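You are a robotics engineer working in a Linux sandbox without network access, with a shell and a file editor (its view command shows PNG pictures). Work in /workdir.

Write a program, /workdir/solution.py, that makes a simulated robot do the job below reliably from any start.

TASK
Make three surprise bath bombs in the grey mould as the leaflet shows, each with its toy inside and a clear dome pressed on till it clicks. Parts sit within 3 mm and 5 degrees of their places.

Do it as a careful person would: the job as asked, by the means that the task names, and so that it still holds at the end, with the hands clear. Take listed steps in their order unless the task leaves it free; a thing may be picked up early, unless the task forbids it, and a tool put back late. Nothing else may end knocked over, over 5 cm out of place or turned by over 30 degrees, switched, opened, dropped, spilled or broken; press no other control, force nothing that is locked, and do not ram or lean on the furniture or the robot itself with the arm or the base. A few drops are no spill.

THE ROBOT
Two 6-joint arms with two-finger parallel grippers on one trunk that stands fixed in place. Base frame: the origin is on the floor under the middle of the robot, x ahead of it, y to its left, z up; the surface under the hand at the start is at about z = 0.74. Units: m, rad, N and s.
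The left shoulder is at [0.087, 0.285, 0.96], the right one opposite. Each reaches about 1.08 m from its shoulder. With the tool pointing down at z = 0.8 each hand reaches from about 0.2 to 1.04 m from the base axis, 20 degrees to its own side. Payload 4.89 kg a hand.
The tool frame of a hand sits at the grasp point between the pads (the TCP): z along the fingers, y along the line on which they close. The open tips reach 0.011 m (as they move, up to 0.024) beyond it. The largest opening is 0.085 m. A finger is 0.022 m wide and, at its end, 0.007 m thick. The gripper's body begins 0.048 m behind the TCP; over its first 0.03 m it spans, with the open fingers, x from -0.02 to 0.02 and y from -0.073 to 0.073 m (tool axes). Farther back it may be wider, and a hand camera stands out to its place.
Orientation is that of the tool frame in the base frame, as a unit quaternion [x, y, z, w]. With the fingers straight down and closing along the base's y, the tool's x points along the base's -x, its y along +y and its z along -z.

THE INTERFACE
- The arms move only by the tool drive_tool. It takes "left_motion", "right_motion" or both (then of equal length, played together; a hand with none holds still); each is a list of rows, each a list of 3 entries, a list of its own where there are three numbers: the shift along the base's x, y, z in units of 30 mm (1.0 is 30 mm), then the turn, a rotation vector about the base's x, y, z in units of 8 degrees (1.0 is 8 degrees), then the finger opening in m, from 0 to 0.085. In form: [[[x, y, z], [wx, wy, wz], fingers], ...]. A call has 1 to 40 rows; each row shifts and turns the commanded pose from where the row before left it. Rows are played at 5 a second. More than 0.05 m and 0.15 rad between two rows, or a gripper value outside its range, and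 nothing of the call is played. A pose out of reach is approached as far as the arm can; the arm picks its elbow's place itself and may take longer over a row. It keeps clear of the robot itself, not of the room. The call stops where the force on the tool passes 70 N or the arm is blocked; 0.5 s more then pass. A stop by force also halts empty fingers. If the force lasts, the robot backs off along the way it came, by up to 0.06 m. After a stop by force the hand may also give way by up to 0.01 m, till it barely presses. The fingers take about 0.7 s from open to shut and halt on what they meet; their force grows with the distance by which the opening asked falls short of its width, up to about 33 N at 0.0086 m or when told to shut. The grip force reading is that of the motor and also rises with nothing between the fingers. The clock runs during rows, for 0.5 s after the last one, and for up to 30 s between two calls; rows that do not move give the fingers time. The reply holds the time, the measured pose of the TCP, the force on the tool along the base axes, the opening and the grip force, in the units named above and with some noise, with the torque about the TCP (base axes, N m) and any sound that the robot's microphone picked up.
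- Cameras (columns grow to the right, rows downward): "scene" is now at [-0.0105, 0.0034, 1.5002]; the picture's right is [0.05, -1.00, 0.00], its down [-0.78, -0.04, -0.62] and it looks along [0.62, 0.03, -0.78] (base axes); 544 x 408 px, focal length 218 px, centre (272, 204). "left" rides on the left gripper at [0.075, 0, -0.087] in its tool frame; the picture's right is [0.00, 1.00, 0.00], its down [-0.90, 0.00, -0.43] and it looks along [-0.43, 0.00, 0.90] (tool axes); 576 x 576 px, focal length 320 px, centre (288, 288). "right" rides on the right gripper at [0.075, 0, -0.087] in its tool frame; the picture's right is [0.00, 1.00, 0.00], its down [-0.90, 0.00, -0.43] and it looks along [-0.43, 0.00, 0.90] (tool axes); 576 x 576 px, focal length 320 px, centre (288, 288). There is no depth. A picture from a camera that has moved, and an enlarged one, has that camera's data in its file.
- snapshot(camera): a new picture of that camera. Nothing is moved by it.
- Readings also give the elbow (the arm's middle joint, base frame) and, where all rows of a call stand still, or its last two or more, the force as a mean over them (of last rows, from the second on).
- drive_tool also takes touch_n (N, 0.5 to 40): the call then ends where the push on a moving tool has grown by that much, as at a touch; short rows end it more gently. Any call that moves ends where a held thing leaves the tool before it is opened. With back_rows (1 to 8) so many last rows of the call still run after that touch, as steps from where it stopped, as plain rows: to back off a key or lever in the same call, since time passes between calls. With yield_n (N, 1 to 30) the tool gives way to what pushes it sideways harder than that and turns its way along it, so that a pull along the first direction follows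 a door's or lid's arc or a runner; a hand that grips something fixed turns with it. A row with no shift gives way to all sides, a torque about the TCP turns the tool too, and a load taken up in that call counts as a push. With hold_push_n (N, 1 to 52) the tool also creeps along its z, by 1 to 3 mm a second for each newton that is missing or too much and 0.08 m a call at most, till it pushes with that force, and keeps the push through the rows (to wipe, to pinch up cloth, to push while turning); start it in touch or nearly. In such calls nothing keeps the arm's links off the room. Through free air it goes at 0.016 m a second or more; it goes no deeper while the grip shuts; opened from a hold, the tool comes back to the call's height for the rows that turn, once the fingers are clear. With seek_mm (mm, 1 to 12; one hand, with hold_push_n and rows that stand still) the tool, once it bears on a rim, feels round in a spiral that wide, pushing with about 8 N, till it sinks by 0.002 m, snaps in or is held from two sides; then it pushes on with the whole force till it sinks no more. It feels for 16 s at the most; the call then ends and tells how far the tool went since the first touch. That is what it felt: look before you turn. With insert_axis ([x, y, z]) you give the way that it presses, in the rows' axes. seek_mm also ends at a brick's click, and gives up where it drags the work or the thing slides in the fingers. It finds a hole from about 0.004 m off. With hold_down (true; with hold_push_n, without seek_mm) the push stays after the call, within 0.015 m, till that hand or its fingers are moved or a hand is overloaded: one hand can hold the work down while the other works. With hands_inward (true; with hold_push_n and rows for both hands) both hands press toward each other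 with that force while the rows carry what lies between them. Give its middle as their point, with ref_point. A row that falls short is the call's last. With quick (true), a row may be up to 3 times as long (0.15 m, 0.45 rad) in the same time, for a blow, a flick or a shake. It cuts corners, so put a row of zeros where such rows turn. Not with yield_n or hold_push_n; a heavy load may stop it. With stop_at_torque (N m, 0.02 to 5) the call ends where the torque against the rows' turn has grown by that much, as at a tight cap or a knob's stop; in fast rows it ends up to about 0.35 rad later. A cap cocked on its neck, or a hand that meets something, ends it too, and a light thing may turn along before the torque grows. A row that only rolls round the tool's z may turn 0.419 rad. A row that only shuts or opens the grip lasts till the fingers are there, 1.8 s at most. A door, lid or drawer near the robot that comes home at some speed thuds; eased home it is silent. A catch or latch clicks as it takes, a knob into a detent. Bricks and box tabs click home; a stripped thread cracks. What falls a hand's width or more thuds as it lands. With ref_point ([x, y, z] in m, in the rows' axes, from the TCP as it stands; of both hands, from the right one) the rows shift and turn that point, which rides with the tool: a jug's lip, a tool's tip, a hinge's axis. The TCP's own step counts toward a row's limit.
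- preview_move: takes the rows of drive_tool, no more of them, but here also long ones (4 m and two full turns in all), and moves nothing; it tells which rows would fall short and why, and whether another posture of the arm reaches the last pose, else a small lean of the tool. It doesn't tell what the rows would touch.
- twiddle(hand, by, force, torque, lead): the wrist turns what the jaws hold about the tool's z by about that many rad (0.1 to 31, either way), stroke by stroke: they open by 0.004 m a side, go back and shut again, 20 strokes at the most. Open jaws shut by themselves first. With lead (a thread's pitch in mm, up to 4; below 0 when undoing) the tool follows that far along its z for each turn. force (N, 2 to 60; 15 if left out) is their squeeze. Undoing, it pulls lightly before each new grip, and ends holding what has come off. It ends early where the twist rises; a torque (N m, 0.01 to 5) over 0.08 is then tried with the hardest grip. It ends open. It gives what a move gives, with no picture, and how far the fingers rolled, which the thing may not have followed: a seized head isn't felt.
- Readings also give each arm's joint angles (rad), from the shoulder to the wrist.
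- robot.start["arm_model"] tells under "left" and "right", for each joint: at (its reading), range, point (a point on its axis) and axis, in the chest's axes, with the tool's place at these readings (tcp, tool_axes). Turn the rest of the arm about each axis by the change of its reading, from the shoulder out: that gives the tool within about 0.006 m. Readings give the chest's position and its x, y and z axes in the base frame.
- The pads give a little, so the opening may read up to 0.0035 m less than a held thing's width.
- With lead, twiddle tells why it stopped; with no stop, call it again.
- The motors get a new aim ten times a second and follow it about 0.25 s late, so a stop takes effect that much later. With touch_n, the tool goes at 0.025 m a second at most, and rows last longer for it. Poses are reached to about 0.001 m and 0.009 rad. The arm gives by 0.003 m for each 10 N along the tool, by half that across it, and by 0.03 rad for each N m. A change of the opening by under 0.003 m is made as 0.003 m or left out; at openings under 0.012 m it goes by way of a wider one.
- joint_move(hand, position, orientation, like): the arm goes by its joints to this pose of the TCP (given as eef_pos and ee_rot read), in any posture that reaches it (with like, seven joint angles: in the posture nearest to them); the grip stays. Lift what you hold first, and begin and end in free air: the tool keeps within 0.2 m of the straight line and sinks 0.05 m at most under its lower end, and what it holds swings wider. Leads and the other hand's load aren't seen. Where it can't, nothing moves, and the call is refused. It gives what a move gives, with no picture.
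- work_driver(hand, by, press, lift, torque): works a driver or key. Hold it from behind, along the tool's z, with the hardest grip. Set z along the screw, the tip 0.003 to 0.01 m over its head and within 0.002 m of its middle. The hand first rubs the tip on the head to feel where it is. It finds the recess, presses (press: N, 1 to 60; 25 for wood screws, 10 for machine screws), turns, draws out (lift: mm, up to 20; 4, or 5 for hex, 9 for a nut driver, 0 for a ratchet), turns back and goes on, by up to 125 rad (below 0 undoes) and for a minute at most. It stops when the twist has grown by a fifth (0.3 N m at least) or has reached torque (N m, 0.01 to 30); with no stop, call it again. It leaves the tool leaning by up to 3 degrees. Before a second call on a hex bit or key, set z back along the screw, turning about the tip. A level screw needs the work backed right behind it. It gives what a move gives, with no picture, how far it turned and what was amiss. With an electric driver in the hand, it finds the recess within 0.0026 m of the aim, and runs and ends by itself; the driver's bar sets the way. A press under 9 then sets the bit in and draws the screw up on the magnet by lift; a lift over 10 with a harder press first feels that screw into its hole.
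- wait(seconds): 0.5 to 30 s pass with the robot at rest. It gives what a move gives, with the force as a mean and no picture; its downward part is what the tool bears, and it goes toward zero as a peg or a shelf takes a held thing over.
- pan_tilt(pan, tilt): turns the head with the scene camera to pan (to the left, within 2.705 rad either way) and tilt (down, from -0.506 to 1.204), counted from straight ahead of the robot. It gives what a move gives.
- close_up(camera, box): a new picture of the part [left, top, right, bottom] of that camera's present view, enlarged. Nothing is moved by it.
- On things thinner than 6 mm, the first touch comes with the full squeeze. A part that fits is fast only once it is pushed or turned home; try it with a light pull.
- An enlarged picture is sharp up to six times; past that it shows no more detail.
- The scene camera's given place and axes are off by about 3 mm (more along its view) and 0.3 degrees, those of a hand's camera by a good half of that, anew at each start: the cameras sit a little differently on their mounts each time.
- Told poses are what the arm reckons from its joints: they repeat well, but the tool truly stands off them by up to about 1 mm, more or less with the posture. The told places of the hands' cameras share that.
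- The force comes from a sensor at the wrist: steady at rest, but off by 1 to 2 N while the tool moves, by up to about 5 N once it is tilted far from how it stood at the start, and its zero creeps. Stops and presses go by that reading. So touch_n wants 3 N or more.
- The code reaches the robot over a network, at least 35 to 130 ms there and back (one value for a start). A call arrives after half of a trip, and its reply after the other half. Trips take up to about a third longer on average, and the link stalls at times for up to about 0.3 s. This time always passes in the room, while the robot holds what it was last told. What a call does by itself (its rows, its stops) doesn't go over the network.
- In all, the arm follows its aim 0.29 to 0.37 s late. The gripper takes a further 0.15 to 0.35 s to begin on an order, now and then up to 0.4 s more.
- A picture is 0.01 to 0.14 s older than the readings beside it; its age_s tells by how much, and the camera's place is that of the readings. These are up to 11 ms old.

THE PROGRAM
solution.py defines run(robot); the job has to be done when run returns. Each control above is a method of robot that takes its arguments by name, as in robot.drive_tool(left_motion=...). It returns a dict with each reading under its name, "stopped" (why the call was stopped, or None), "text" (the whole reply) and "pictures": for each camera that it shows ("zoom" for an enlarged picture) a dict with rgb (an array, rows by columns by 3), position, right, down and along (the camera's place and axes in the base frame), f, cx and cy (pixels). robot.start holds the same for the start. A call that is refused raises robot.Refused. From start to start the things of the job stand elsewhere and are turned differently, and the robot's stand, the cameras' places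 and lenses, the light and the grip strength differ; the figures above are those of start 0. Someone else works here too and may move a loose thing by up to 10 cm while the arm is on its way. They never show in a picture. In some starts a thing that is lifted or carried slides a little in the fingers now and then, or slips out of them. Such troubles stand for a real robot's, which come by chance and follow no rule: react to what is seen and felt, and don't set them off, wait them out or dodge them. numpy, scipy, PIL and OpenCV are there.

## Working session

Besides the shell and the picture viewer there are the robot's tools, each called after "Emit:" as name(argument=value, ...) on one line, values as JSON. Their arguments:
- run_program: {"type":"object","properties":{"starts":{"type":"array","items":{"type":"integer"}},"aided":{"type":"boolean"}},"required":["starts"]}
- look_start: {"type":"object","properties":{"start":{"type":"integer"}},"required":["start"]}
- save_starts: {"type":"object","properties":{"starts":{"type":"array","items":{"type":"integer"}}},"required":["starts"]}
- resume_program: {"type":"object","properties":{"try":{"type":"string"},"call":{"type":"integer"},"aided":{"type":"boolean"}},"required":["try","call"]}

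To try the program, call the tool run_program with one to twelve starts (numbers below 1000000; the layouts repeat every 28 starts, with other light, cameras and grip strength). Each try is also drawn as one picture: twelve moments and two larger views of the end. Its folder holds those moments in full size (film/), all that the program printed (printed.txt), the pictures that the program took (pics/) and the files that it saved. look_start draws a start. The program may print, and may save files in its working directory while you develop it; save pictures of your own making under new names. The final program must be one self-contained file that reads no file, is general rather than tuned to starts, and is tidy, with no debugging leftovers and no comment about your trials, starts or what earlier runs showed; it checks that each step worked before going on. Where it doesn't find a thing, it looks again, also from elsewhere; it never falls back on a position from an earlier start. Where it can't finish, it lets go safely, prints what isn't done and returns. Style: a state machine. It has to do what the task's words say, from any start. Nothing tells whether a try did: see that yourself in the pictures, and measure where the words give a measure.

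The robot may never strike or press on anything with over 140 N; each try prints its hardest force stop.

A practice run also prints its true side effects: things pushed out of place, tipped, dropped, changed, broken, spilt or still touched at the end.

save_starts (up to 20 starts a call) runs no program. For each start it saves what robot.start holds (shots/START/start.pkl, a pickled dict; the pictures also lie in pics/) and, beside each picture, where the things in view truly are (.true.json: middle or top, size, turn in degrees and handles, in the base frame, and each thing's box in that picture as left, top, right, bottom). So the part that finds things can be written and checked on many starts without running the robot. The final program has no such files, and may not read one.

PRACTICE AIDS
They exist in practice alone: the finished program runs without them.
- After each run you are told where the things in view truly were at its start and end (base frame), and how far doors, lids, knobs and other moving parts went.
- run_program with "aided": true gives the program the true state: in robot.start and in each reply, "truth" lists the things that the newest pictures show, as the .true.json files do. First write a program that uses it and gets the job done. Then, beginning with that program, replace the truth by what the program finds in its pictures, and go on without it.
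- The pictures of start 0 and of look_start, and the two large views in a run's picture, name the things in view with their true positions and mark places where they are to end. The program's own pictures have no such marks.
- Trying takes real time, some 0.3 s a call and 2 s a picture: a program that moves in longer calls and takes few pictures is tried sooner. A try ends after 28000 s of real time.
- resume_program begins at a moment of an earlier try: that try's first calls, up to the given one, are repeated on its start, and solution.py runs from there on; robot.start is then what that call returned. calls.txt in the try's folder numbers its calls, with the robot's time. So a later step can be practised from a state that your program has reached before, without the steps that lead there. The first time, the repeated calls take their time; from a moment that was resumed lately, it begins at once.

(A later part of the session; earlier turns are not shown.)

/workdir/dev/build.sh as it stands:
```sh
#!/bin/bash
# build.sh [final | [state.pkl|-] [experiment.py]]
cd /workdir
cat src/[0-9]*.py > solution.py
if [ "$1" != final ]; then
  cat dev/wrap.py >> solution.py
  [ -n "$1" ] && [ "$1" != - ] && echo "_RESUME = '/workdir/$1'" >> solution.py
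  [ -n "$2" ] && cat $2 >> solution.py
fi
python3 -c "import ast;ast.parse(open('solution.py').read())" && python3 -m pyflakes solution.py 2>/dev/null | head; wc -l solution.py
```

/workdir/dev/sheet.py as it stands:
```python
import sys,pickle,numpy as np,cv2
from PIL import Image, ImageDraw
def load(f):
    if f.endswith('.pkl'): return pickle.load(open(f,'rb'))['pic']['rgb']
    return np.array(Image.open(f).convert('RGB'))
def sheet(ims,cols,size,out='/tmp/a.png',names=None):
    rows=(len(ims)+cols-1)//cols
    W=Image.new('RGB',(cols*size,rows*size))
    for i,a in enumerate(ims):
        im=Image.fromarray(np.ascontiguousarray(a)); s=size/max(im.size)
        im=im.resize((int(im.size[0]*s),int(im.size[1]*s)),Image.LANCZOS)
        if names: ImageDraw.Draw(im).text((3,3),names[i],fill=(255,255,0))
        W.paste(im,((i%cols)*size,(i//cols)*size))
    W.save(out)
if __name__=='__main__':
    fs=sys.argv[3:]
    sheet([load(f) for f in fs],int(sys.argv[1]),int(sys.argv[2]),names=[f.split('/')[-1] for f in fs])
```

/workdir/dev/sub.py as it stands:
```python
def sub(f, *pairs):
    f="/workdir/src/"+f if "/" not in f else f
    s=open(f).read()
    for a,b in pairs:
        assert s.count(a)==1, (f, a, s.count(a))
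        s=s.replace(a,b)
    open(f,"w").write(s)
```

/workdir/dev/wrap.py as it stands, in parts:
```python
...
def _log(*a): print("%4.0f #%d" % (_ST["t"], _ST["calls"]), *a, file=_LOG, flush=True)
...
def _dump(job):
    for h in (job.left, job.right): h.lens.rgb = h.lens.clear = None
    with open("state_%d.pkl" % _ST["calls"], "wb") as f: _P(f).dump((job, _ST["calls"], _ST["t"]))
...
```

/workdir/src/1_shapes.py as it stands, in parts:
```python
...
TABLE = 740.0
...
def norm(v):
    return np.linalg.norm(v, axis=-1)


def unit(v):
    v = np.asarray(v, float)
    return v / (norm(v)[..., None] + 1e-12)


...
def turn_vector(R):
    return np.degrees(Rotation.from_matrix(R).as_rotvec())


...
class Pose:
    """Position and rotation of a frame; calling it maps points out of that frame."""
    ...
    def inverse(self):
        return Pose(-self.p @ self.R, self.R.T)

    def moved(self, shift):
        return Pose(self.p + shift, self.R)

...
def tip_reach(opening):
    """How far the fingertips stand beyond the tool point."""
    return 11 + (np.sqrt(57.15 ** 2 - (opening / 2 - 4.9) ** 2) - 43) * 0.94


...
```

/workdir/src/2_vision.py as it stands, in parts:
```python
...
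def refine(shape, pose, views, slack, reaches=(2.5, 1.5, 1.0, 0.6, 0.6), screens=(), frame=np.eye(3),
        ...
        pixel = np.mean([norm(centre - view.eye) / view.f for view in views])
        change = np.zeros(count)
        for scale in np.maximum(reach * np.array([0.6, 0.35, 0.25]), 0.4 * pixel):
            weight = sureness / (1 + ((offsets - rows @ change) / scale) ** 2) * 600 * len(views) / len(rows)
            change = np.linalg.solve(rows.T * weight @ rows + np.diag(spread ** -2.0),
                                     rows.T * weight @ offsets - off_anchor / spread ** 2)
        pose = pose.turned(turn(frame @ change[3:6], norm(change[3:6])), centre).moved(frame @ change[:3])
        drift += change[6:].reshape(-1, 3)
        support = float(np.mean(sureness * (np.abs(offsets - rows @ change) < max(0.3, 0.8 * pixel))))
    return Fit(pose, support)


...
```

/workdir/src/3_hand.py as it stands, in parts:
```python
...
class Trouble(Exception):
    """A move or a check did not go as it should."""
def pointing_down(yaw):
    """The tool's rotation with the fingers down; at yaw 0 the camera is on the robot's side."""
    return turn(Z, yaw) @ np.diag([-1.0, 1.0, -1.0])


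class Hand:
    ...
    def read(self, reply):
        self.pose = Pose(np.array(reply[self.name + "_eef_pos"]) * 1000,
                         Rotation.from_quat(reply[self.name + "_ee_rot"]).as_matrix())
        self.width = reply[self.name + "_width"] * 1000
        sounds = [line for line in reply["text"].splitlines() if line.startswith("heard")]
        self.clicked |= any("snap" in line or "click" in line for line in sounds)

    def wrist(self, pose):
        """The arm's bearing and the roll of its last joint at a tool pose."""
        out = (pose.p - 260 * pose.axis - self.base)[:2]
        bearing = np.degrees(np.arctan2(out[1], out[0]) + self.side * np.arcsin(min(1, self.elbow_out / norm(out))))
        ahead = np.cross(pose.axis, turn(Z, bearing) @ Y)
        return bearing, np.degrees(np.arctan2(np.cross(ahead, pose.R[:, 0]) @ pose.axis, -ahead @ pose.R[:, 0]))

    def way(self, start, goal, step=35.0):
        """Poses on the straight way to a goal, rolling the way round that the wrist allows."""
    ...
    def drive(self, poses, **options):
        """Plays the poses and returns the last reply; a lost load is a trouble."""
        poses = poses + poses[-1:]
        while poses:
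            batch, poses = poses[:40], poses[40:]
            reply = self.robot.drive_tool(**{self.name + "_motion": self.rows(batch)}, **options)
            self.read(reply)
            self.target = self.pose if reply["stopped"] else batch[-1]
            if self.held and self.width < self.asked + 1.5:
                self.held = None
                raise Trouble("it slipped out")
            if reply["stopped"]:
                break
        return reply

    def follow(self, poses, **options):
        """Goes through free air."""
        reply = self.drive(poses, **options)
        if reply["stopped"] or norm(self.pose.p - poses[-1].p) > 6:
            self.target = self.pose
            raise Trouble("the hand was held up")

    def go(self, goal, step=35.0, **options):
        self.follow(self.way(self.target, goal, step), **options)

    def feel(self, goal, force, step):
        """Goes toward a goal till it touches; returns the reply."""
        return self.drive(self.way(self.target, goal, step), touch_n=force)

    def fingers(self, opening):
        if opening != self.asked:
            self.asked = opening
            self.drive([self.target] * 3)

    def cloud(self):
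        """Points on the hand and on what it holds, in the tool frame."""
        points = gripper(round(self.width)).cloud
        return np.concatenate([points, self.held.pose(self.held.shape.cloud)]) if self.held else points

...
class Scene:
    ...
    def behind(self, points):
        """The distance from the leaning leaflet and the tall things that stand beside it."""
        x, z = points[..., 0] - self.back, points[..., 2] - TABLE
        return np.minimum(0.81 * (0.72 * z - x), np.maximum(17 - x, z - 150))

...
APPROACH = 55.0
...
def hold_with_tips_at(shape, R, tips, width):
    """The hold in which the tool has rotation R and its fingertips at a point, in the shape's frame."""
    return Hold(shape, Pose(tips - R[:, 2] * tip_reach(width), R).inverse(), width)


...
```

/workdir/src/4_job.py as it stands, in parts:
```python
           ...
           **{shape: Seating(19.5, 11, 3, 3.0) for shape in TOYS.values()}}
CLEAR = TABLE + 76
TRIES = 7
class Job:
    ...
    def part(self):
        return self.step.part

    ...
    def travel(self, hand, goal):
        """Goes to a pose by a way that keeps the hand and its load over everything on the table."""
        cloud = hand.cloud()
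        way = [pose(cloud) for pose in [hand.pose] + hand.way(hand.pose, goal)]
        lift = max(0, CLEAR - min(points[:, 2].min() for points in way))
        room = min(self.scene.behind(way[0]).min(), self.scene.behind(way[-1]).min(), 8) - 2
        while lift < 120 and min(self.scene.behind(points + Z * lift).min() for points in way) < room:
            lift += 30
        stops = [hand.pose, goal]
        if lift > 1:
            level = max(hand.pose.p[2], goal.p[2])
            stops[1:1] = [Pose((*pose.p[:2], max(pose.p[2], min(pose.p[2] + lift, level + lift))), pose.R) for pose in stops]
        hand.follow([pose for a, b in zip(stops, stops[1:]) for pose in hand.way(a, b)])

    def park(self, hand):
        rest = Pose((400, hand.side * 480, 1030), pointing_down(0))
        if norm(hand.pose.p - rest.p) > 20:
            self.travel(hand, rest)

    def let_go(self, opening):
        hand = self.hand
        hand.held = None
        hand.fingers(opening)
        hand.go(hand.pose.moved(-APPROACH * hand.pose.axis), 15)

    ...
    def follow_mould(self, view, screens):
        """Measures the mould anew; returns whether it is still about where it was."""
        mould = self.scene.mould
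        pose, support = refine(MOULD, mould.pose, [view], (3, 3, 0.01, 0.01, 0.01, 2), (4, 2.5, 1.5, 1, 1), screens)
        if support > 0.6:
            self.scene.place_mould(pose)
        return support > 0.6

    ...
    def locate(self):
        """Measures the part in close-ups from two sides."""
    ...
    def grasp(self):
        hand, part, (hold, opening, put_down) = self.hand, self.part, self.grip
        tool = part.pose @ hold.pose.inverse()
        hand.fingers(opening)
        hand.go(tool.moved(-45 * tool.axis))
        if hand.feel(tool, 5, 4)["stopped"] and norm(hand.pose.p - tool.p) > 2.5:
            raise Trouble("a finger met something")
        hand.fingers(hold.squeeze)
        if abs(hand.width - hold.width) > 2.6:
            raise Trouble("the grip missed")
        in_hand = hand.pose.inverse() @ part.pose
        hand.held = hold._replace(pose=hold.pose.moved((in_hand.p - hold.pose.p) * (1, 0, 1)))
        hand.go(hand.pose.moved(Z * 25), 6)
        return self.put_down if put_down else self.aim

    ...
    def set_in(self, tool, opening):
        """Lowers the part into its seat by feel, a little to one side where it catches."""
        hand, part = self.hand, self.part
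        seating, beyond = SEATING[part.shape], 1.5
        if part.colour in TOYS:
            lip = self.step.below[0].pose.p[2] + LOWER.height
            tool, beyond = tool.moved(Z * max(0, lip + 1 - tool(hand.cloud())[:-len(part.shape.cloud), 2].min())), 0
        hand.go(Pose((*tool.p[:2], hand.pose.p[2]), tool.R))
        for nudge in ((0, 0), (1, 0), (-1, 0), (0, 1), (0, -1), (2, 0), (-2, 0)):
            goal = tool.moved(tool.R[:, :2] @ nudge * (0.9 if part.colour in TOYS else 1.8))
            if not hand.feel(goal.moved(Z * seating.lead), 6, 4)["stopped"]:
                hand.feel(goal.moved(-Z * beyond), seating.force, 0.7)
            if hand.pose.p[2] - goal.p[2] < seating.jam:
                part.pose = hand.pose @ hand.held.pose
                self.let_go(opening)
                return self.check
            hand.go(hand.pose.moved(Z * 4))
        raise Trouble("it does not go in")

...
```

View /workdir/runs/014_start7/film.png

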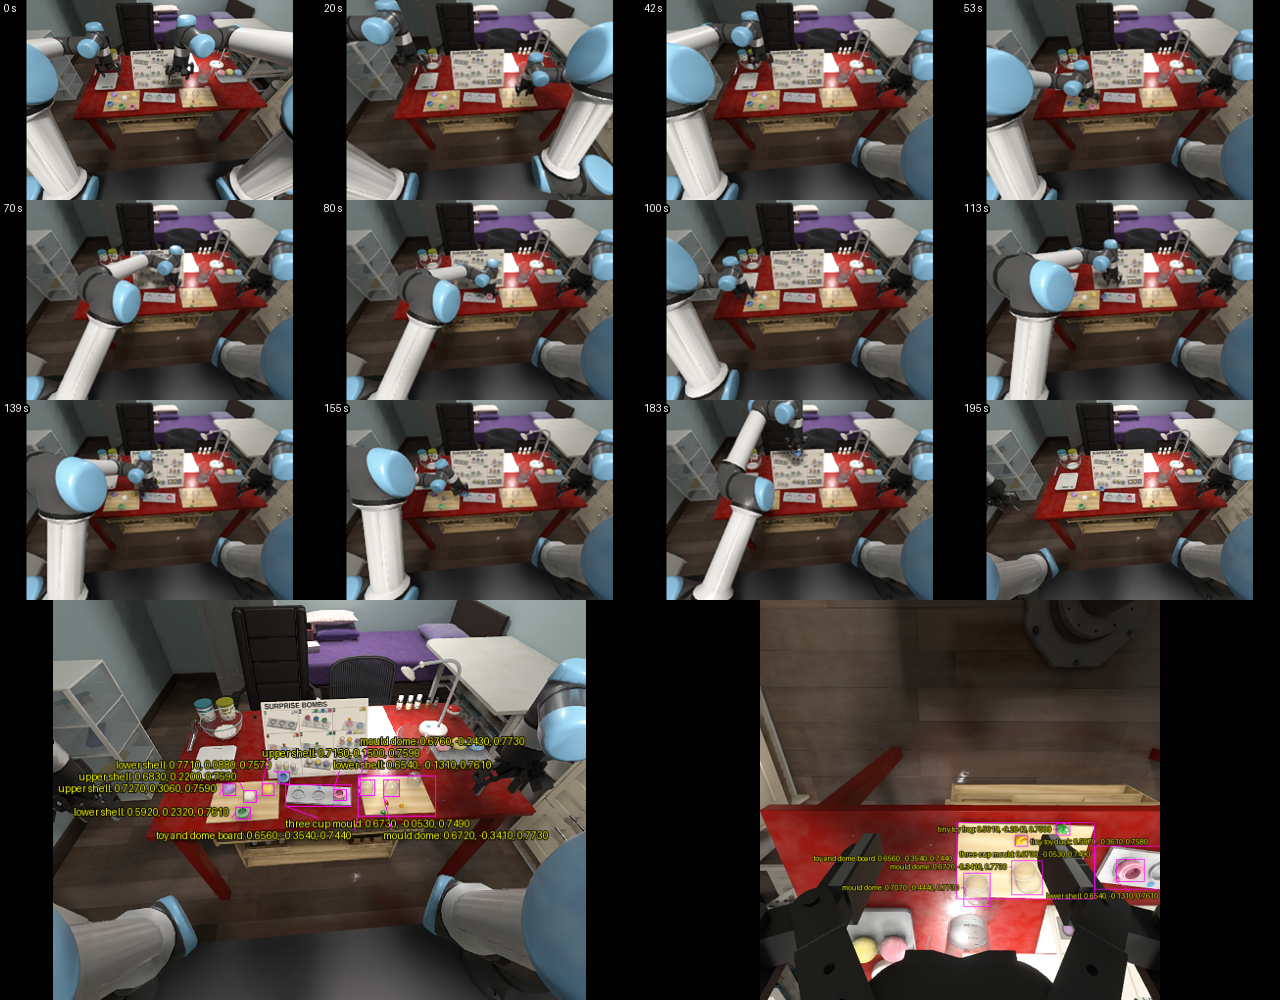

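```bash
cd /workdir/runs/014_start7; python3 ../../dev/sheet.py 2 800 f018_aim.jpg f009_aim.jpg; cat ../../dev/lib.py; grep -h "commanded" calls.txt | head -3
```

```text
import sys,pickle,glob,time,json,os
sys.path.insert(0,'/workdir/dev')
from sheet import sheet
exec(compile(''.join(open(f).read() for f in sorted(glob.glob('/workdir/src/[0-9]*.py'))),'/tmp/all.py','exec'))
open('/tmp/all.py','w').write(''.join(open(f).read() for f in sorted(glob.glob('/workdir/src/[0-9]*.py'))))
np.set_printoptions(precision=2,suppress=True,linewidth=170)
STARTS=(0,1,3,4,5,6,7,8,9,10,11,12)
def data(s): return pickle.load(open(f'/workdir/data/{s}.pkl','rb'))
def mkview(p,offset=np.zeros(3),mask=True):
    r=p['r']; h=p['hand']; tool=Pose(np.array(r[h+'_eef_pos'])*1000,Rotation.from_quat(r[h+'_ee_rot']).as_matrix())
    return View(p['pic'],tool,r[h+'_width']*1000 if mask else None,offset)
def draw(view,shape,pose,screens=(),im=None,scale=1,colour=(255,0,255)):
    if im is None: im=cv2.resize(np.uint8(view.rgb*255*(0.6+0.4*view.clear[...,None])),None,fx=scale,fy=scale)
    P,_=view.outline(shape,pose,screens)
    for p in (view.project(P)+.5)*scale-.5 if len(P) else []: cv2.circle(im,(int(p[0]*16),int(p[1]*16)),24,colour,-1,cv2.LINE_AA,4)
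    return im
```

View /tmp/a.png

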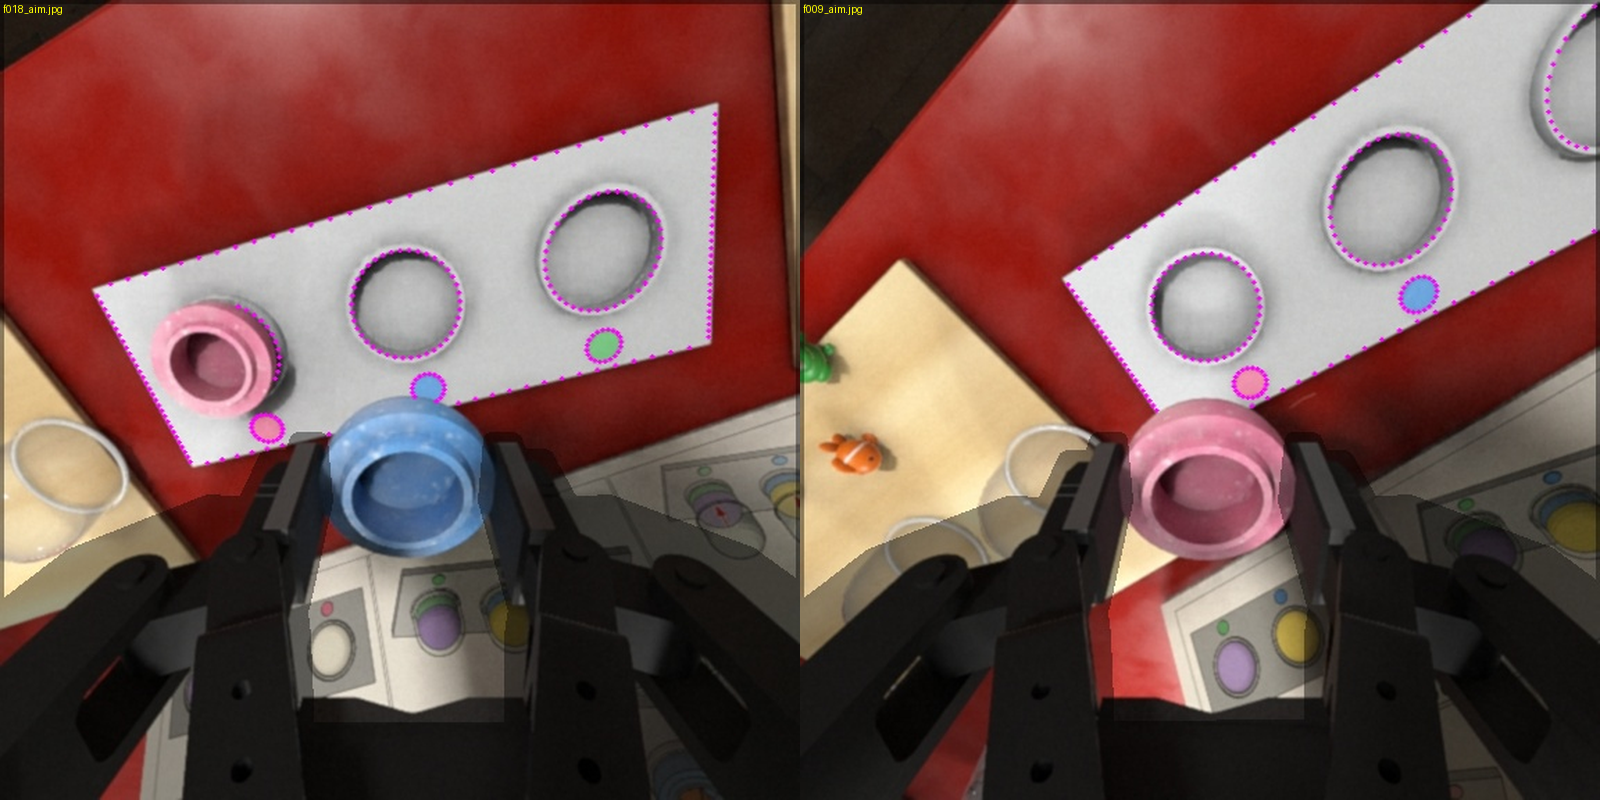

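```bash
cd /workdir; cat > dev/e2.py <<'EOF'

def _EXP(job):
    np.set_printoptions(precision=2)
    for hand, p, yaw in ((job.left, (660, -100, 850), -25), (job.right, (660, 20, 850), 50)):
        def show(t, r=None): _log(t, hand.pose.p - hand.target.p, turn_vector(hand.pose.R @ hand.target.R.T), (r or {}).get("stopped") or "")
        hand.fingers(0)
        hand.go(Pose(np.add(p, (0, 0, 80)), pointing_down(yaw))); show("far")
        for rep in range(3):
            hand.go(Pose(np.add(p, (-25, 15 * rep, 40)), pointing_down(yaw))); show("hover")
            hand.go(Pose(np.add(p, (0, 0, 40)), pointing_down(yaw))); show("over")
            hand.feel(hand.target.moved(-Z * 30), 6, 4); show("feel4")
            for i in range(3): hand.feel(hand.target.moved(-Z * 3), 6, 0.7); show("feel.7")
            for i in range(2): hand.go(hand.target.moved(-Z * 3), 1.5); show("go1.5")
            for i in range(2): hand.go(hand.target.moved(-Z * 3), 4); show("go3")
            hand.drive([hand.target] * 4); show("rest")
        hand.go(Pose((600, hand.side * 60, 850), pointing_down(0)))
        r = hand.feel(hand.target.moved(-Z * 110), 5, 4); _log(r["text"]); 
        r = hand.robot.drive_tool(**{hand.name + "_motion": [[[0, 0, 1], [0, 0, 0], 0]] * 2}); _log("up 60 from stop", np.array(r[hand.name + "_eef_pos"]) * 1000 - hand.pose.p); hand.read(r); hand.target = hand.pose
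        hand.go(hand.pose.moved(Z * 200))
        a = hand.pose
        r = hand.robot.drive_tool(**{hand.name + "_motion": [[[0, -hand.side * 0.3, 1], [0, 0, 0], 0]] * 20}); _log(r["text"]); hand.read(r); b = hand.pose
        r = hand.robot.drive_tool(**{hand.name + "_motion": [[[0, hand.side * 0.3, -1], [0, 0, 0], 0]] * 3}); hand.read(r); _log(a.p, b.p, hand.pose.p); hand.target = hand.pose
        try: hand.go(Pose((400, hand.side * 480, 1230), pointing_down(0)))
        except Trouble as t: _log(t, hand.pose.p)
EOF
dev/build.sh - dev/e2.py
```

```text
1591 solution.py
```

Emit:
run_program(starts=[7])

```text
start 7: the program crashed; ended at 6 s after 3 calls; force stops 0; side effects: none; picture: runs/015_start7/film.png
truly, at the start (base frame, m): three cup mould middle [0.673, -0.053, 0.749], turned 82.0 degrees; lower shell middle [0.576, 0.15, 0.761], turned -103.0 degrees; tiny toy duck middle [0.587, -0.361, 0.758], turned 134.0 degrees; upper shell middle [0.683, 0.22, 0.759], turned -19.0 degrees; lower shell middle [0.625, 0.32, 0.761], turned -90.0 degrees; tiny toy fish middle [0.603, -0.308, 0.758], turned 10.0 degrees; upper shell middle [0.715, 0.15, 0.759], turned -90.0 degrees; lower shell middle [0.592, 0.232, 0.761], turned 167.0 degrees; tiny toy frog middle [0.561, -0.284, 0.758], turned 114.0 degrees; upper shell middle [0.727, 0.306, 0.759], turned -144.0 degrees; mould dome middle [0.676, -0.243, 0.773], turned -39.0 degrees; mould dome middle [0.672, -0.341, 0.773], turned -51.0 degrees; mould dome middle [0.707, -0.444, 0.773], turned -171.0 degrees; shell board middle [0.67, 0.235, 0.744], turned -90.0 degrees; kitchen scale tare button middle [0.817, 0.34, 0.759], slid to -0.0 (shut 0.0, open 0.002); kitchen scale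 middle [0.903, 0.395, 0.749], turned -90.0 degrees
truly, at the end (base frame, m): three cup mould middle [0.673, -0.053, 0.749], turned 82.0 degrees; lower shell middle [0.576, 0.15, 0.761], turned -103.0 degrees; tiny toy duck middle [0.587, -0.361, 0.758], turned 134.0 degrees; upper shell middle [0.683, 0.22, 0.759], turned -19.0 degrees; lower shell middle [0.625, 0.32, 0.761], turned -90.0 degrees; tiny toy fish middle [0.603, -0.308, 0.758], turned 10.0 degrees; upper shell middle [0.715, 0.15, 0.759], turned -90.0 degrees; lower shell middle [0.592, 0.232, 0.761], turned 167.0 degrees; tiny toy frog middle [0.561, -0.284, 0.758], turned 114.0 degrees; upper shell middle [0.727, 0.306, 0.759], turned -144.0 degrees; mould dome middle [0.676, -0.243, 0.773], turned -39.0 degrees; mould dome middle [0.672, -0.341, 0.773], turned -51.0 degrees; mould dome middle [0.707, -0.444, 0.773], turned -171.0 degrees; leaflet middle [0.882, -0.06, 0.873], turned -90.0 degrees; toy and dome board middle [0.656, -0.354, 0.744], turned -92.0 degrees; shell board middle [0.67, 0.235, 0.744], turned -90.0 degrees
truly, parts that move: kitchen scale tare button slides from 0 (shut) to 2 (open) mm: -0 at the start, -0 to -0 on the way, -0 at the end
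Traceback (most recent call last):
  File "solution.py", line 1566, in run
    (_EXP or Job.run)(job); _print("real %.0f s" % (time.time() - t0))
    ~~~~~~~~~~~~~~~~~^^^^^
  File "solution.py", line 1576, in _EXP
    hand.go(Pose(np.add(p, (-25, 15 * rep, 40)), pointing_down(yaw))); show("hover")
    ~~~~~~~^^^^^^^^^^^^^^^^^^^^^^^^^^^^^^^^^^^^^^^^^^^^^^^^^^^^^^^^^^
  File "solution.py", line 812, in go
    self.follow(self.way(self.target, goal, step), **options)
    ~~~~~~~~~~~^^^^^^^^^^^^^^^^^^^^^^^^^^^^^^^^^^^^^^^^^^^^^^
  File "solution.py", line 809, in follow
    raise Trouble("the hand was held up")
<run_path>.Trouble: the hand was held up
```

```bash
cd /workdir; cat runs/015_start7/log.txt runs/015_start7/calls.txt
```

```text
   5 #2 far [-0.7  0.   0.9] [-0.07 -0.34 -0.07] 
1 2.1 s drive_tool
2 5.1 s drive_tool
3 6.2 s drive_tool
```

```bash
cd /workdir; sed -i 's/^    np.set_printoptions(precision=2)$/&; job.right.go(Pose((400, -480, 1100), pointing_down(0)))/' dev/e2.py; dev/build.sh - dev/e2.py
```

```text
1591 solution.py
```

Emit:
run_program(starts=[7], aided=true)

```text
start 7: the program ran to its end; ended at 156 s after 85 calls; force stops 0; side effects: none; picture: runs/016_start7/film.png
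truly, at the start (base frame, m): three cup mould middle [0.673, -0.053, 0.749], turned 82.0 degrees; lower shell middle [0.576, 0.15, 0.761], turned -103.0 degrees; tiny toy duck middle [0.587, -0.361, 0.758], turned 134.0 degrees; upper shell middle [0.683, 0.22, 0.759], turned -19.0 degrees; lower shell middle [0.625, 0.32, 0.761], turned -90.0 degrees; tiny toy fish middle [0.603, -0.308, 0.758], turned 10.0 degrees; upper shell middle [0.715, 0.15, 0.759], turned -90.0 degrees; lower shell middle [0.592, 0.232, 0.761], turned 167.0 degrees; tiny toy frog middle [0.561, -0.284, 0.758], turned 114.0 degrees; upper shell middle [0.727, 0.306, 0.759], turned -144.0 degrees; mould dome middle [0.676, -0.243, 0.773], turned -39.0 degrees; mould dome middle [0.672, -0.341, 0.773], turned -51.0 degrees; mould dome middle [0.707, -0.444, 0.773], turned -171.0 degrees; shell board middle [0.67, 0.235, 0.744], turned -90.0 degrees; kitchen scale tare button middle [0.817, 0.34, 0.759], slid to -0.0 (shut 0.0, open 0.002); kitchen scale middle [0.903, 0.395, 0.749], turned -90.0 degrees
truly, at the end (base frame, m): three cup mould middle [0.673, -0.053, 0.749], turned 82.0 degrees; lower shell middle [0.576, 0.15, 0.761], turned -103.0 degrees; tiny toy duck middle [0.587, -0.361, 0.758], turned 134.0 degrees; upper shell middle [0.683, 0.22, 0.759], turned -19.0 degrees; lower shell middle [0.625, 0.32, 0.761], turned -90.0 degrees; tiny toy fish middle [0.603, -0.308, 0.758], turned 10.0 degrees; upper shell middle [0.715, 0.15, 0.759], turned -90.0 degrees; lower shell middle [0.592, 0.232, 0.761], turned 167.0 degrees; tiny toy frog middle [0.561, -0.284, 0.758], turned 114.0 degrees; upper shell middle [0.727, 0.306, 0.759], turned -144.0 degrees; mould dome middle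 [0.676, -0.243, 0.773], turned -39.0 degrees; mould dome middle [0.672, -0.341, 0.773], turned -51.0 degrees; mould dome middle [0.707, -0.444, 0.773], turned -171.0 degrees
truly, parts that move: kitchen scale tare button slides from 0 (shut) to 2 (open) mm: -0 at the start, -0 to -0 on the way, -0 at the end
real 63 s
```

```bash
cd /workdir; cat runs/016_start7/log.txt | grep -v "^\(left\|right\)_\(ee_rot\|ft\|wid\|gra\|joint\|elb\)\|^chest\|^head" | cut -c1-420
```

```text
   9 #3 far [-0.6 -0.7  0.4] [ 0.16  0.2  -0.07] 
  10 #4 hover [-0.3 -0.3  0.8] [ 0.16  0.2  -0.07] 
  11 #5 over [-0.4  0.   0. ] [ 0.19  0.31 -0.07] 
  14 #6    drive [ 659.5 -100.   860.5] F [0.1, 0.3, 0.5] w 0.0  
  14 #6 feel4 [-0.5  0.   0.5] [ 0.16  0.2  -0.07] 
  15 #7    drive [ 659.3 -100.1  857.2] F [0.1, 0.4, 0.4] w 0.0  
  15 #7 feel.7 [-0.7 -0.1  0.2] [ 0.16  0.2  -0.07] 
  17 #8    drive [ 659.6 -100.1  854. ] F [-0.1, 0.3, 0.4] w 0.0  
  17 #8 feel.7 [-0.4 -0.1  0. ] [ 0.16  0.2  -0.07] 
  19 #9    drive [ 659.2 -100.3  851.4] F [0.0, 0.3, 0.8] w 0.0  
  19 #9 feel.7 [-0.8 -0.3  0.4] [ 0.16  0.2  -0.07] 
  20 #10 go1.5 [-0.7 -0.2  0.2] [ 0.16  0.2  -0.07] 
  22 #11 go1.5 [-0.5 -0.1  0. ] [ 0.16  0.2  -0.07] 
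  23 #12 go3 [-0.7 -0.3  0.2] [ 0.16  0.2  -0.07] 
  24 #13 go3 [-0.8 -0.2  0.1] [ 0.16  0.2  -0.07] 
  26 #14 rest [-0.8 -0.2  0.1] [ 0.05  0.22 -0.07] 
  27 #15 hover [-0.5 -0.2  0. ] [-0.    0.   -0.07] 
  28 #16 over [-0.8 -0.1  0.1] [ 0.02  0.11 -0.07] 
  31 #17    drive [ 659.5 -100.   859.7] F [0.0, 0.2, 0.8] w 0.0  
  31 #17 feel4 [-0.5  0.  -0.3] [ 0.02  0.11 -0.07] 
  32 #18    drive [659.5 -99.9 856.7] F [-0.2, -0.1, 0.6] w 0.0  
  32 #18 feel.7 [-0.5  0.1 -0.3] [ 0.02  0.11 -0.07] 
  34 #19    drive [659.5 -99.9 853.7] F [-0.2, -0.1, 0.5] w 0.0  
  34 #19 feel.7 [-0.5  0.1 -0.3] [ 0.02  0.11 -0.07] 
  36 #20    drive [ 659.6 -100.   850.6] F [-0.2, 0.1, 0.5] w 0.0  
  36 #20 feel.7 [-0.4  0.  -0.4] [ 0.02  0.11 -0.07] 
  38 #21 go1.5 [-0.6  0.  -0.6] [ 0.02  0.11 -0.07] 
  39 #22 go1.5 [-0.5 -0.2 -0.7] [ 0.02  0.11 -0.07] 
  40 #23 go3 [-0.5 -0.3 -0.6] [ 0.02  0.11 -0.07] 
  41 #24 go3 [-0.5 -0.1 -0.6] [ 0.02  0.11 -0.07] 
  43 #25 rest [-0.5 -0.2 -0.5] [ 0.02  0.11 -0.07] 
  44 #26 hover [-0.6  0.3  0. ] [-0.    0.   -0.07] 
  45 #27 over [-0.7 -0.1 -0.5] [ 0.02  0.11 -0.07] 
  48 #28    drive [ 659.4 -100.1  859.7] F [-0.3, 0.0, 0.3] w 0.0  
  48 #28 feel4 [-0.6 -0.1 -0.3] [ 0.02  0.11 -0.07] 
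  50 #29    drive [ 659.4 -100.2  856.2] F [0.0, 0.3, 0.6] w 0.0  
  50 #29 feel.7 [-0.6 -0.2 -0.8] [ 0.02  0.11 -0.07] 
  52 #30    drive [ 659.3 -100.1  853.5] F [0.0, -0.1, 0.6] w 0.0  
  52 #30 feel.7 [-0.7 -0.1 -0.5] [ 0.02  0.11 -0.07] 
  53 #31    drive [ 659.4 -100.1  850.6] F [0.0, 0.6, 0.7] w 0.0  
  53 #31 feel.7 [-0.6 -0.1 -0.4] [ 0.02  0.11 -0.07] 
  55 #32 go1.5 [-0.7 -0.2 -0.4] [ 0.02  0.11 -0.07] 
  56 #33 go1.5 [-0.7 -0.3 -0.5] [ 0.02  0.11 -0.07] 
  57 #34 go3 [-0.5 -0.5 -0.5] [ 0.02  0.11 -0.07] 
  58 #35 go3 [-0.9 -0.4 -0.6] [ 0.02  0.11 -0.07] 
  60 #36 rest [-0.9 -0.4 -0.6] [ 0.02  0.11 -0.07] 
  67 #38    drive [599.9  59.6 763.7] F [-0.1, 0.4, 1.6] w 0.0 stopped in row 24 (left hand): the force on the tool changed by as much as was asked; the commanded pose now l 
  67 #38 time_s: 67.3
left_eef_pos: [0.5999, 0.0596, 0.7637]
left_contact_force: [-0.1, 0.4, 1.6]
right_eef_pos: [0.3997, -0.4797, 1.1003]
right_contact_force: [-0.1, -0.4, 0.1]
left joints allow a turn about the tool's z of: [3.316, -2.618]
stopped in row 24 (left hand): the force on the tool changed by as much as was asked; the commanded pose now lies on the row's line, as far along as the tool got
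  68 #39 up 60 from stop [-0.4  0.5 60.1]
  73 #41 time_s: 73.3
left_eef_pos: [0.5992, -0.0207, 1.2924]
left_contact_force: [0.1, 0.1, 0.0]
left hand out of reach, approached as far as the arm can: row 10 (row 10: joint 3 at its end (1 is at the shoulder); short by 0.033 m and 0.0 rad)
right_eef_pos: [0.3999, -0.4798, 1.1002]
right_contact_force: [0.1, -0.3, 0.1]
left joints allow a turn about the tool's z of: [3.491, -2.443]
  75 #42 [ 599.1   60.1 1023.5] [ 599.2  -20.7 1292.4] [ 598.1    7.1 1202.4]
  86 #45 far [-0.6  0.4  0.2] [-0.15  0.31  0.05] 
  87 #46 hover [-0.3 -0.1  1. ] [-0.1   0.21 -0.1 ] 
  88 #47 over [-0.1  0.  -0.2] [-0.15  0.31 -0.1 ] 
  90 #48    drive [659.8  20.3 859.9] F [0.2, -0.5, 0.1] w 0.0  
  90 #48 feel4 [-0.2  0.3 -0.1] [-0.15  0.31 -0.1 ] 
  92 #49    drive [659.9  20.4 857.2] F [0.4, -0.2, 0.1] w 0.0  
  92 #49 feel.7 [-0.1  0.4  0.2] [-0.15  0.31 -0.1 ] 
  94 #50    drive [659.7  20.2 854.1] F [0.1, -0.8, 0.6] w 0.0  
  94 #50 feel.7 [-0.3  0.2  0.1] [-0.15  0.31 -0.1 ] 
  96 #51    drive [659.7  20.3 850.7] F [0.4, -0.2, 0.3] w 0.0  
  96 #51 feel.7 [-0.3  0.3 -0.3] [-0.15  0.31 -0.1 ] 
  97 #52 go1.5 [-0.3  0.2 -0.2] [-0.15  0.31 -0.1 ] 
  99 #53 go1.5 [-0.4  0.1  0.3] [-0.15  0.31 -0.1 ] 
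 100 #54 go3 [-0.2  0.3  0.3] [-0.15  0.31 -0.1 ] 
 101 #55 go3 [-0.2  0.3 -0.2] [-0.15  0.31 -0.1 ] 
 102 #56 rest [-0.2  0.3 -0.3] [-0.15  0.31 -0.1 ] 
 104 #57 hover [0.1 0.3 0.1] [-0.2   0.16 -0.1 ] 
 105 #58 over [-0.2 -0.3 -0.3] [-0.15  0.31 -0.1 ] 
 107 #59    drive [659.9  19.8 859.3] F [-0.1, 0.0, 0.4] w 0.0  
 107 #59 feel4 [-0.1 -0.2 -0.7] [-0.15  0.31 -0.1 ] 
 109 #60    drive [659.8  19.9 856.3] F [0.3, -0.2, 0.5] w 0.0  
 109 #60 feel.7 [-0.2 -0.1 -0.7] [-0.15  0.31 -0.1 ] 
 111 #61    drive [659.6  20.  853.7] F [0.3, 0.1, 0.2] w 0.0  
 111 #61 feel.7 [-0.4  0.  -0.3] [-0.15  0.31 -0.1 ] 
 113 #62    drive [659.8  19.9 850.7] F [0.5, -0.4, 0.1] w 0.0  
 113 #62 feel.7 [-0.2 -0.1 -0.3] [-0.15  0.31 -0.1 ] 
 114 #63 go1.5 [-0.1 -0.1 -0.3] [-0.15  0.31 -0.1 ] 
 116 #64 go1.5 [-0.1  0.1 -0.6] [-0.15  0.31 -0.1 ] 
 117 #65 go3 [-0.1  0.  -0.4] [-0.15  0.31 -0.1 ] 
 118 #66 go3 [-0.3 -0.1 -0.7] [-0.15  0.31 -0.1 ] 
 120 #67 rest [-0.3 -0.1 -0.6] [-0.15  0.31 -0.1 ] 
 121 #68 hover [-1.   0.  -0.3] [-0.2   0.16 -0.1 ] 
 122 #69 over [-0.3 -0.1 -0.5] [-0.15  0.31 -0.1 ] 
 125 #70    drive [659.5  20.1 859.1] F [-0.3, -0.4, 0.5] w 0.0  
 125 #70 feel4 [-0.5  0.1 -0.9] [-0.15  0.31 -0.1 ] 
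 127 #71    drive [659.6  20.2 856.1] F [-0.1, -0.3, 0.4] w 0.0  
 127 #71 feel.7 [-0.4  0.2 -0.9] [-0.15  0.31 -0.1 ] 
 128 #72    drive [659.6  20.3 853. ] F [0.1, -0.2, 0.5] w 0.0  
 128 #72 feel.7 [-0.4  0.3 -1. ] [-0.15  0.31 -0.1 ] 
 130 #73    drive [659.8  20.2 850.3] F [0.2, -0.4, 0.5] w 0.0  
 130 #73 feel.7 [-0.2  0.2 -0.7] [-0.15  0.31 -0.1 ] 
 132 #74 go1.5 [-0.2  0.4 -1. ] [-0.15  0.31 -0.1 ] 
 133 #75 go1.5 [-0.2  0.3 -0.9] [-0.15  0.31 -0.1 ] 
 134 #76 go3 [ 0.   0.4 -1. ] [-0.15  0.31 -0.1 ] 
 135 #77 go3 [-0.2  0.3 -1.1] [-0.15  0.31 -0.1 ] 
 137 #78 rest [-0.2  0.3 -1.1] [-0.15  0.31 -0.1 ] 
 145 #80    drive [600.  -59.6 763.8] F [0.3, -0.3, 1.2] w 0.0 stopped in row 24 (right hand): the force on the tool changed by as much as was asked; the commanded pose now  
 145 #80 time_s: 144.7
left_eef_pos: [0.4006, 0.4792, 1.2293]
left_contact_force: [0.2, 0.6, 0.3]
right_eef_pos: [0.6, -0.0596, 0.7638]
right_contact_force: [0.3, -0.3, 1.2]
right joints allow a turn about the tool's z of: [2.618, -3.316]
stopped in row 24 (right hand): the force on the tool changed by as much as was asked; the commanded pose now lies on the row's line, as far along as the tool got
 146 #81 up 60 from stop [-0.5 -0.2 60.1]
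 150 #83 time_s: 150.5
left_eef_pos: [0.4007, 0.4793, 1.2293]
left_contact_force: [0.6, 0.2, 0.1]
right_eef_pos: [0.5984, 0.0202, 1.2916]
right_contact_force: [-0.3, -0.1, 0.3]
right hand out of reach, approached as far as the arm can: row 10 (row 10: joint 3 at its end (1 is at the shoulder); short by 0.033 m and 0.0 rad)
right joints allow a turn about the tool's z of: [2.443, -3.491]
 152 #84 [ 599.2  -59.9 1023.4] [ 598.4   20.2 1291.6] [ 598.    -7.  1202.5]
```

```bash
cd /workdir; python3 - <<'EOF'
import sys; sys.path.insert(0,'dev')
from sub import sub
sub('2_vision.py', ('< max(0.3, 0.8 * pixel))))', '< max(reach / 2, 0.8 * pixel))))'))
sub('3_hand.py',
('''            self.target = self.pose if reply["stopped"] else batch[-1]
''','''            self.target = self.last_target(batch, reply)
'''),
('''    def follow(self, poses, **options):
        """Goes through free air."""
        reply = self.drive(poses, **options)
        if reply["stopped"] or norm(self.pose.p - poses[-1].p) > 6:
            self.target = self.pose
            raise Trouble("the hand was held up")

    def go(self, goal, step=35.0, **options):
        self.follow(self.way(self.target, goal, step), **options)
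''','''    def last_target(self, poses, reply):
        """The commanded pose that a call has left, from which the next rows count."""
        if "on the row's line" in reply["text"]:
            line = unit(poses[-1].p - self.target.p)
            return Pose(self.target.p + line * (line @ (self.pose.p - self.target.p)), poses[-1].R)
        return self.pose if reply["stopped"] or norm(self.pose.p - poses[-1].p) > 4 else poses[-1]

    def follow(self, poses):
        """Goes through free air."""
        if self.drive(poses)["stopped"] or norm(self.pose.p - poses[-1].p) > 6:
            raise Trouble("the hand was held up")

    def go(self, goal, step=35.0):
        self.follow(self.way(self.target, goal, step))

    def shift(self, by, step=10.0):
        self.go(self.target.moved(by), step)
'''))
s=open('src/4_job.py').read()
a=s.index('        cloud = hand.cloud()\n        way ='); b=s.index('    def park')
s=s[:a]+'''        cloud, behind, step = hand.cloud(), self.scene.behind, 20.0 if hand.held else 35.0
        room = min(8, *(behind(pose(cloud)).min() for pose in (hand.target, goal))) - 2
        stops = [hand.target]
        for pose in [hand.target] * 2 + hand.way(hand.target, goal, 0.9 * step):
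            lift = max(0, CLEAR - pose(cloud)[:, 2].min())
            while lift < 150 and behind(pose(cloud) + Z * lift).min() < room:
                lift += 10
            stops.append(pose.moved(Z * lift))
        stops += [stops[-1], goal]
        hand.follow([pose for a, b in zip(stops, stops[1:]) for pose in hand.way(a, b, step)])

'''+s[b:]
s=s.replace("hand.go(hand.pose.moved(-APPROACH * hand.pose.axis), 15)","hand.shift(-APPROACH * hand.pose.axis, 15)").replace("hand.go(hand.pose.moved(Z * 25), 6)","hand.shift(Z * 25, 6)").replace("hand.go(hand.pose.moved(Z * 4))","hand.shift(Z * 4)")
s=s.replace("(4, 2.5, 1.5, 1, 1), screens)","(4, 2.5, 2, 2), screens)").replace("CLEAR = TABLE + 76","CLEAR = TABLE + 73")
open('src/4_job.py','w').write(s)
EOF
cat > dev/e3.py <<'EOF'

def _EXP(job):
    s = job.survey
    while s != job.next_step: s = s()
    _dump(job); job.park(job.left)
    for k in (3, 4, 5):
        job.step = job.steps[k]; part = job.part; hand = job.hand
        for spin in (0, 90):
            job.locate()
            if abs(hand.wrist(part.pose @ Pose(R=pointing_down(spin)))[1]) > 90: spin += 180
            for h in (8, 11, 13, 14.5, 16, 17.5, 19):
                tool = part.pose @ hold_with_tips_at(part.shape, pointing_down(spin), Z * h, 16).pose.inverse()
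                if h == 8: hand.fingers(34); job.travel(hand, tool.moved(Z * 50))
                hand.go(tool, 8); hand.fingers(6)
                _log("W", part.name, spin, "h %.1f w %.1f" % (hand.pose.p[2] - tip_reach(hand.width) - 747.5, hand.width))
                hand.fingers(30)
            hand.shift(Z * 50)
EOF
dev/build.sh - dev/e3.py
```

```text
1591 solution.py
```

Emit:
run_program(starts=[7], aided=true)

```text
start 7: the program ran to its end; ended at 379 s after 197 calls; force stops 0; side effects: none; picture: runs/017_start7/film.png
truly, at the start (base frame, m): three cup mould middle [0.673, -0.053, 0.749], turned 82.0 degrees; lower shell middle [0.576, 0.15, 0.761], turned -103.0 degrees; tiny toy duck middle [0.587, -0.361, 0.758], turned 134.0 degrees; upper shell middle [0.683, 0.22, 0.759], turned -19.0 degrees; lower shell middle [0.625, 0.32, 0.761], turned -90.0 degrees; tiny toy fish middle [0.603, -0.308, 0.758], turned 10.0 degrees; upper shell middle [0.715, 0.15, 0.759], turned -90.0 degrees; lower shell middle [0.592, 0.232, 0.761], turned 167.0 degrees; tiny toy frog middle [0.561, -0.284, 0.758], turned 114.0 degrees; upper shell middle [0.727, 0.306, 0.759], turned -144.0 degrees; mould dome middle [0.676, -0.243, 0.773], turned -39.0 degrees; mould dome middle [0.672, -0.341, 0.773], turned -51.0 degrees; mould dome middle [0.707, -0.444, 0.773], turned -171.0 degrees; shell board middle [0.67, 0.235, 0.744], turned -90.0 degrees; kitchen scale tare button middle [0.817, 0.34, 0.759], slid to -0.0 (shut 0.0, open 0.002); kitchen scale middle [0.903, 0.395, 0.749], turned -90.0 degrees
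truly, at the end (base frame, m): three cup mould middle [0.673, -0.053, 0.749], turned 82.0 degrees; lower shell middle [0.576, 0.15, 0.761], turned -103.0 degrees; tiny toy duck middle [0.59, -0.358, 0.758], turned 133.0 degrees; upper shell middle [0.683, 0.22, 0.759], turned -19.0 degrees; lower shell middle [0.625, 0.32, 0.761], turned -90.0 degrees; tiny toy fish middle [0.607, -0.307, 0.758], turned 10.0 degrees; upper shell middle [0.715, 0.15, 0.759], turned -90.0 degrees; lower shell middle [0.592, 0.232, 0.761], turned 167.0 degrees; tiny toy frog middle [0.565, -0.282, 0.758], turned 115.0 degrees; upper shell middle [0.727, 0.306, 0.759], turned -144.0 degrees; mould dome middle [0.677, -0.243, 0.773], turned -39.0 degrees; mould dome middle [0.672, -0.341, 0.773], turned -51.0 degrees; mould dome middle [0.707, -0.444, 0.773], turned -171.0 degrees; toy and dome board middle [0.656, -0.354, 0.744], turned -92.0 degrees; strip and cover board middle [0.72, -0.322, 0.558], turned -90.0 degrees; measuring jug middle [0.865, -0.475, 0.812], turned -90.0 degrees
truly, parts that move: kitchen scale tare button slides from 0 (shut) to 2 (open) mm: -0 at the start, -0 to -0 on the way, -0 at the end
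real 179 s
```

```bash
cd /workdir; grep " W \|locate Toy" runs/017_start7/log.txt | cut -c1-140; grep "fit.*Toy" runs/017_start7/log.txt
```

```text
  75 #32 W duck 180 h 8.6 w 16.0
  80 #35 W duck 180 h 11.7 w 15.6
  85 #38 W duck 180 h 13.5 w 15.1
  90 #41 W duck 180 h 14.3 w 14.8
  95 #44 W duck 180 h 16.3 w 13.9
 100 #47 W duck 180 h 17.2 w 13.6
 105 #50 W duck 180 h 20.5 w 4.8
 126 #61 W duck 270 h 8.5 w 23.1
 130 #64 W duck 270 h 11.7 w 23.1
 135 #67 W duck 270 h 16.4 w 16.8
 140 #70 W duck 270 h 17.4 w 15.6
 146 #73 W duck 270 h 18.8 w 13.9
 152 #76 W duck 270 h 16.6 w 16.3
 158 #79 W duck 270 h 19.9 w 11.6
 182 #90 W fish 0 h 7.4 w 16.0
 187 #93 W fish 0 h 10.3 w 16.0
 191 #96 W fish 0 h 12.4 w 15.6
 196 #99 W fish 0 h 13.6 w 15.1
 201 #102 W fish 0 h 15.5 w 14.5
 206 #105 W fish 0 h 16.3 w 13.9
 211 #108 W fish 0 h 18.7 w 13.3
 234 #119 W fish 270 h 8.1 w 23.1
 239 #122 W fish 270 h 11.1 w 23.1
 244 #125 W fish 270 h 16.0 w 17.7
 249 #128 W fish 270 h 17.1 w 16.3
 255 #131 W fish 270 h 20.5 w 0.0
 260 #134 W fish 270 h 15.9 w 17.7
 266 #137 W fish 270 h 20.7 w 5.6
 292 #148 W frog 180 h 8.1 w 16.0
 297 #151 W frog 180 h 11.4 w 15.6
 302 #154 W frog 180 h 13.4 w 15.1
 307 #157 W frog 180 h 14.5 w 14.8
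 312 #160 W frog 180 h 16.4 w 13.9
 317 #163 W frog 180 h 17.3 w 13.6
 322 #166 W frog 180 h 20.7 w 4.8
 344 #177 W frog 270 h 8.7 w 23.1
 349 #180 W frog 270 h 15.2 w 18.9
 354 #183 W frog 270 h 10.3 w 23.1
 359 #186 W frog 270 h 11.6 w 23.1
 364 #189 W frog 270 h 15.9 w 18.0
 369 #192 W frog 270 h 17.0 w 16.3
 374 #195 W frog 270 h 17.8 w 15.1
  63 #28    fit f007 Toy [ 586.2 -361.   746.7] t0.3 y133.9 s1.00 err [-0.7 -0.  -0.8] true t0 y134.0
 117 #57    fit f008 Toy [ 588.3 -359.3  746.7] t0.3 y133.1 s0.98 err [-0.7 -0.3 -0.8] true t0 y133.0
 171 #86    fit f009 Toy [ 601.8 -308.4  746.1] t0.4 y9.5 s0.97 err [-1.2 -0.4 -1.4] true t0 y10.0
 224 #115    fit f010 Toy [ 601.7 -308.4  746.1] t0.3 y9.8 s0.98 err [-1.3 -0.4 -1.4] true t0 y10.0
 280 #144    fit f011 Toy [ 560.3 -284.3  747. ] t0.5 y114.1 s0.98 err [-0.6 -0.3 -0.5] true t0 y114.0
 335 #173    fit f012 Toy [ 562.6 -283.4  746.7] t0.4 y114.7 s0.97 err [-1.4 -0.5 -0.8] true t0 y115.0
```

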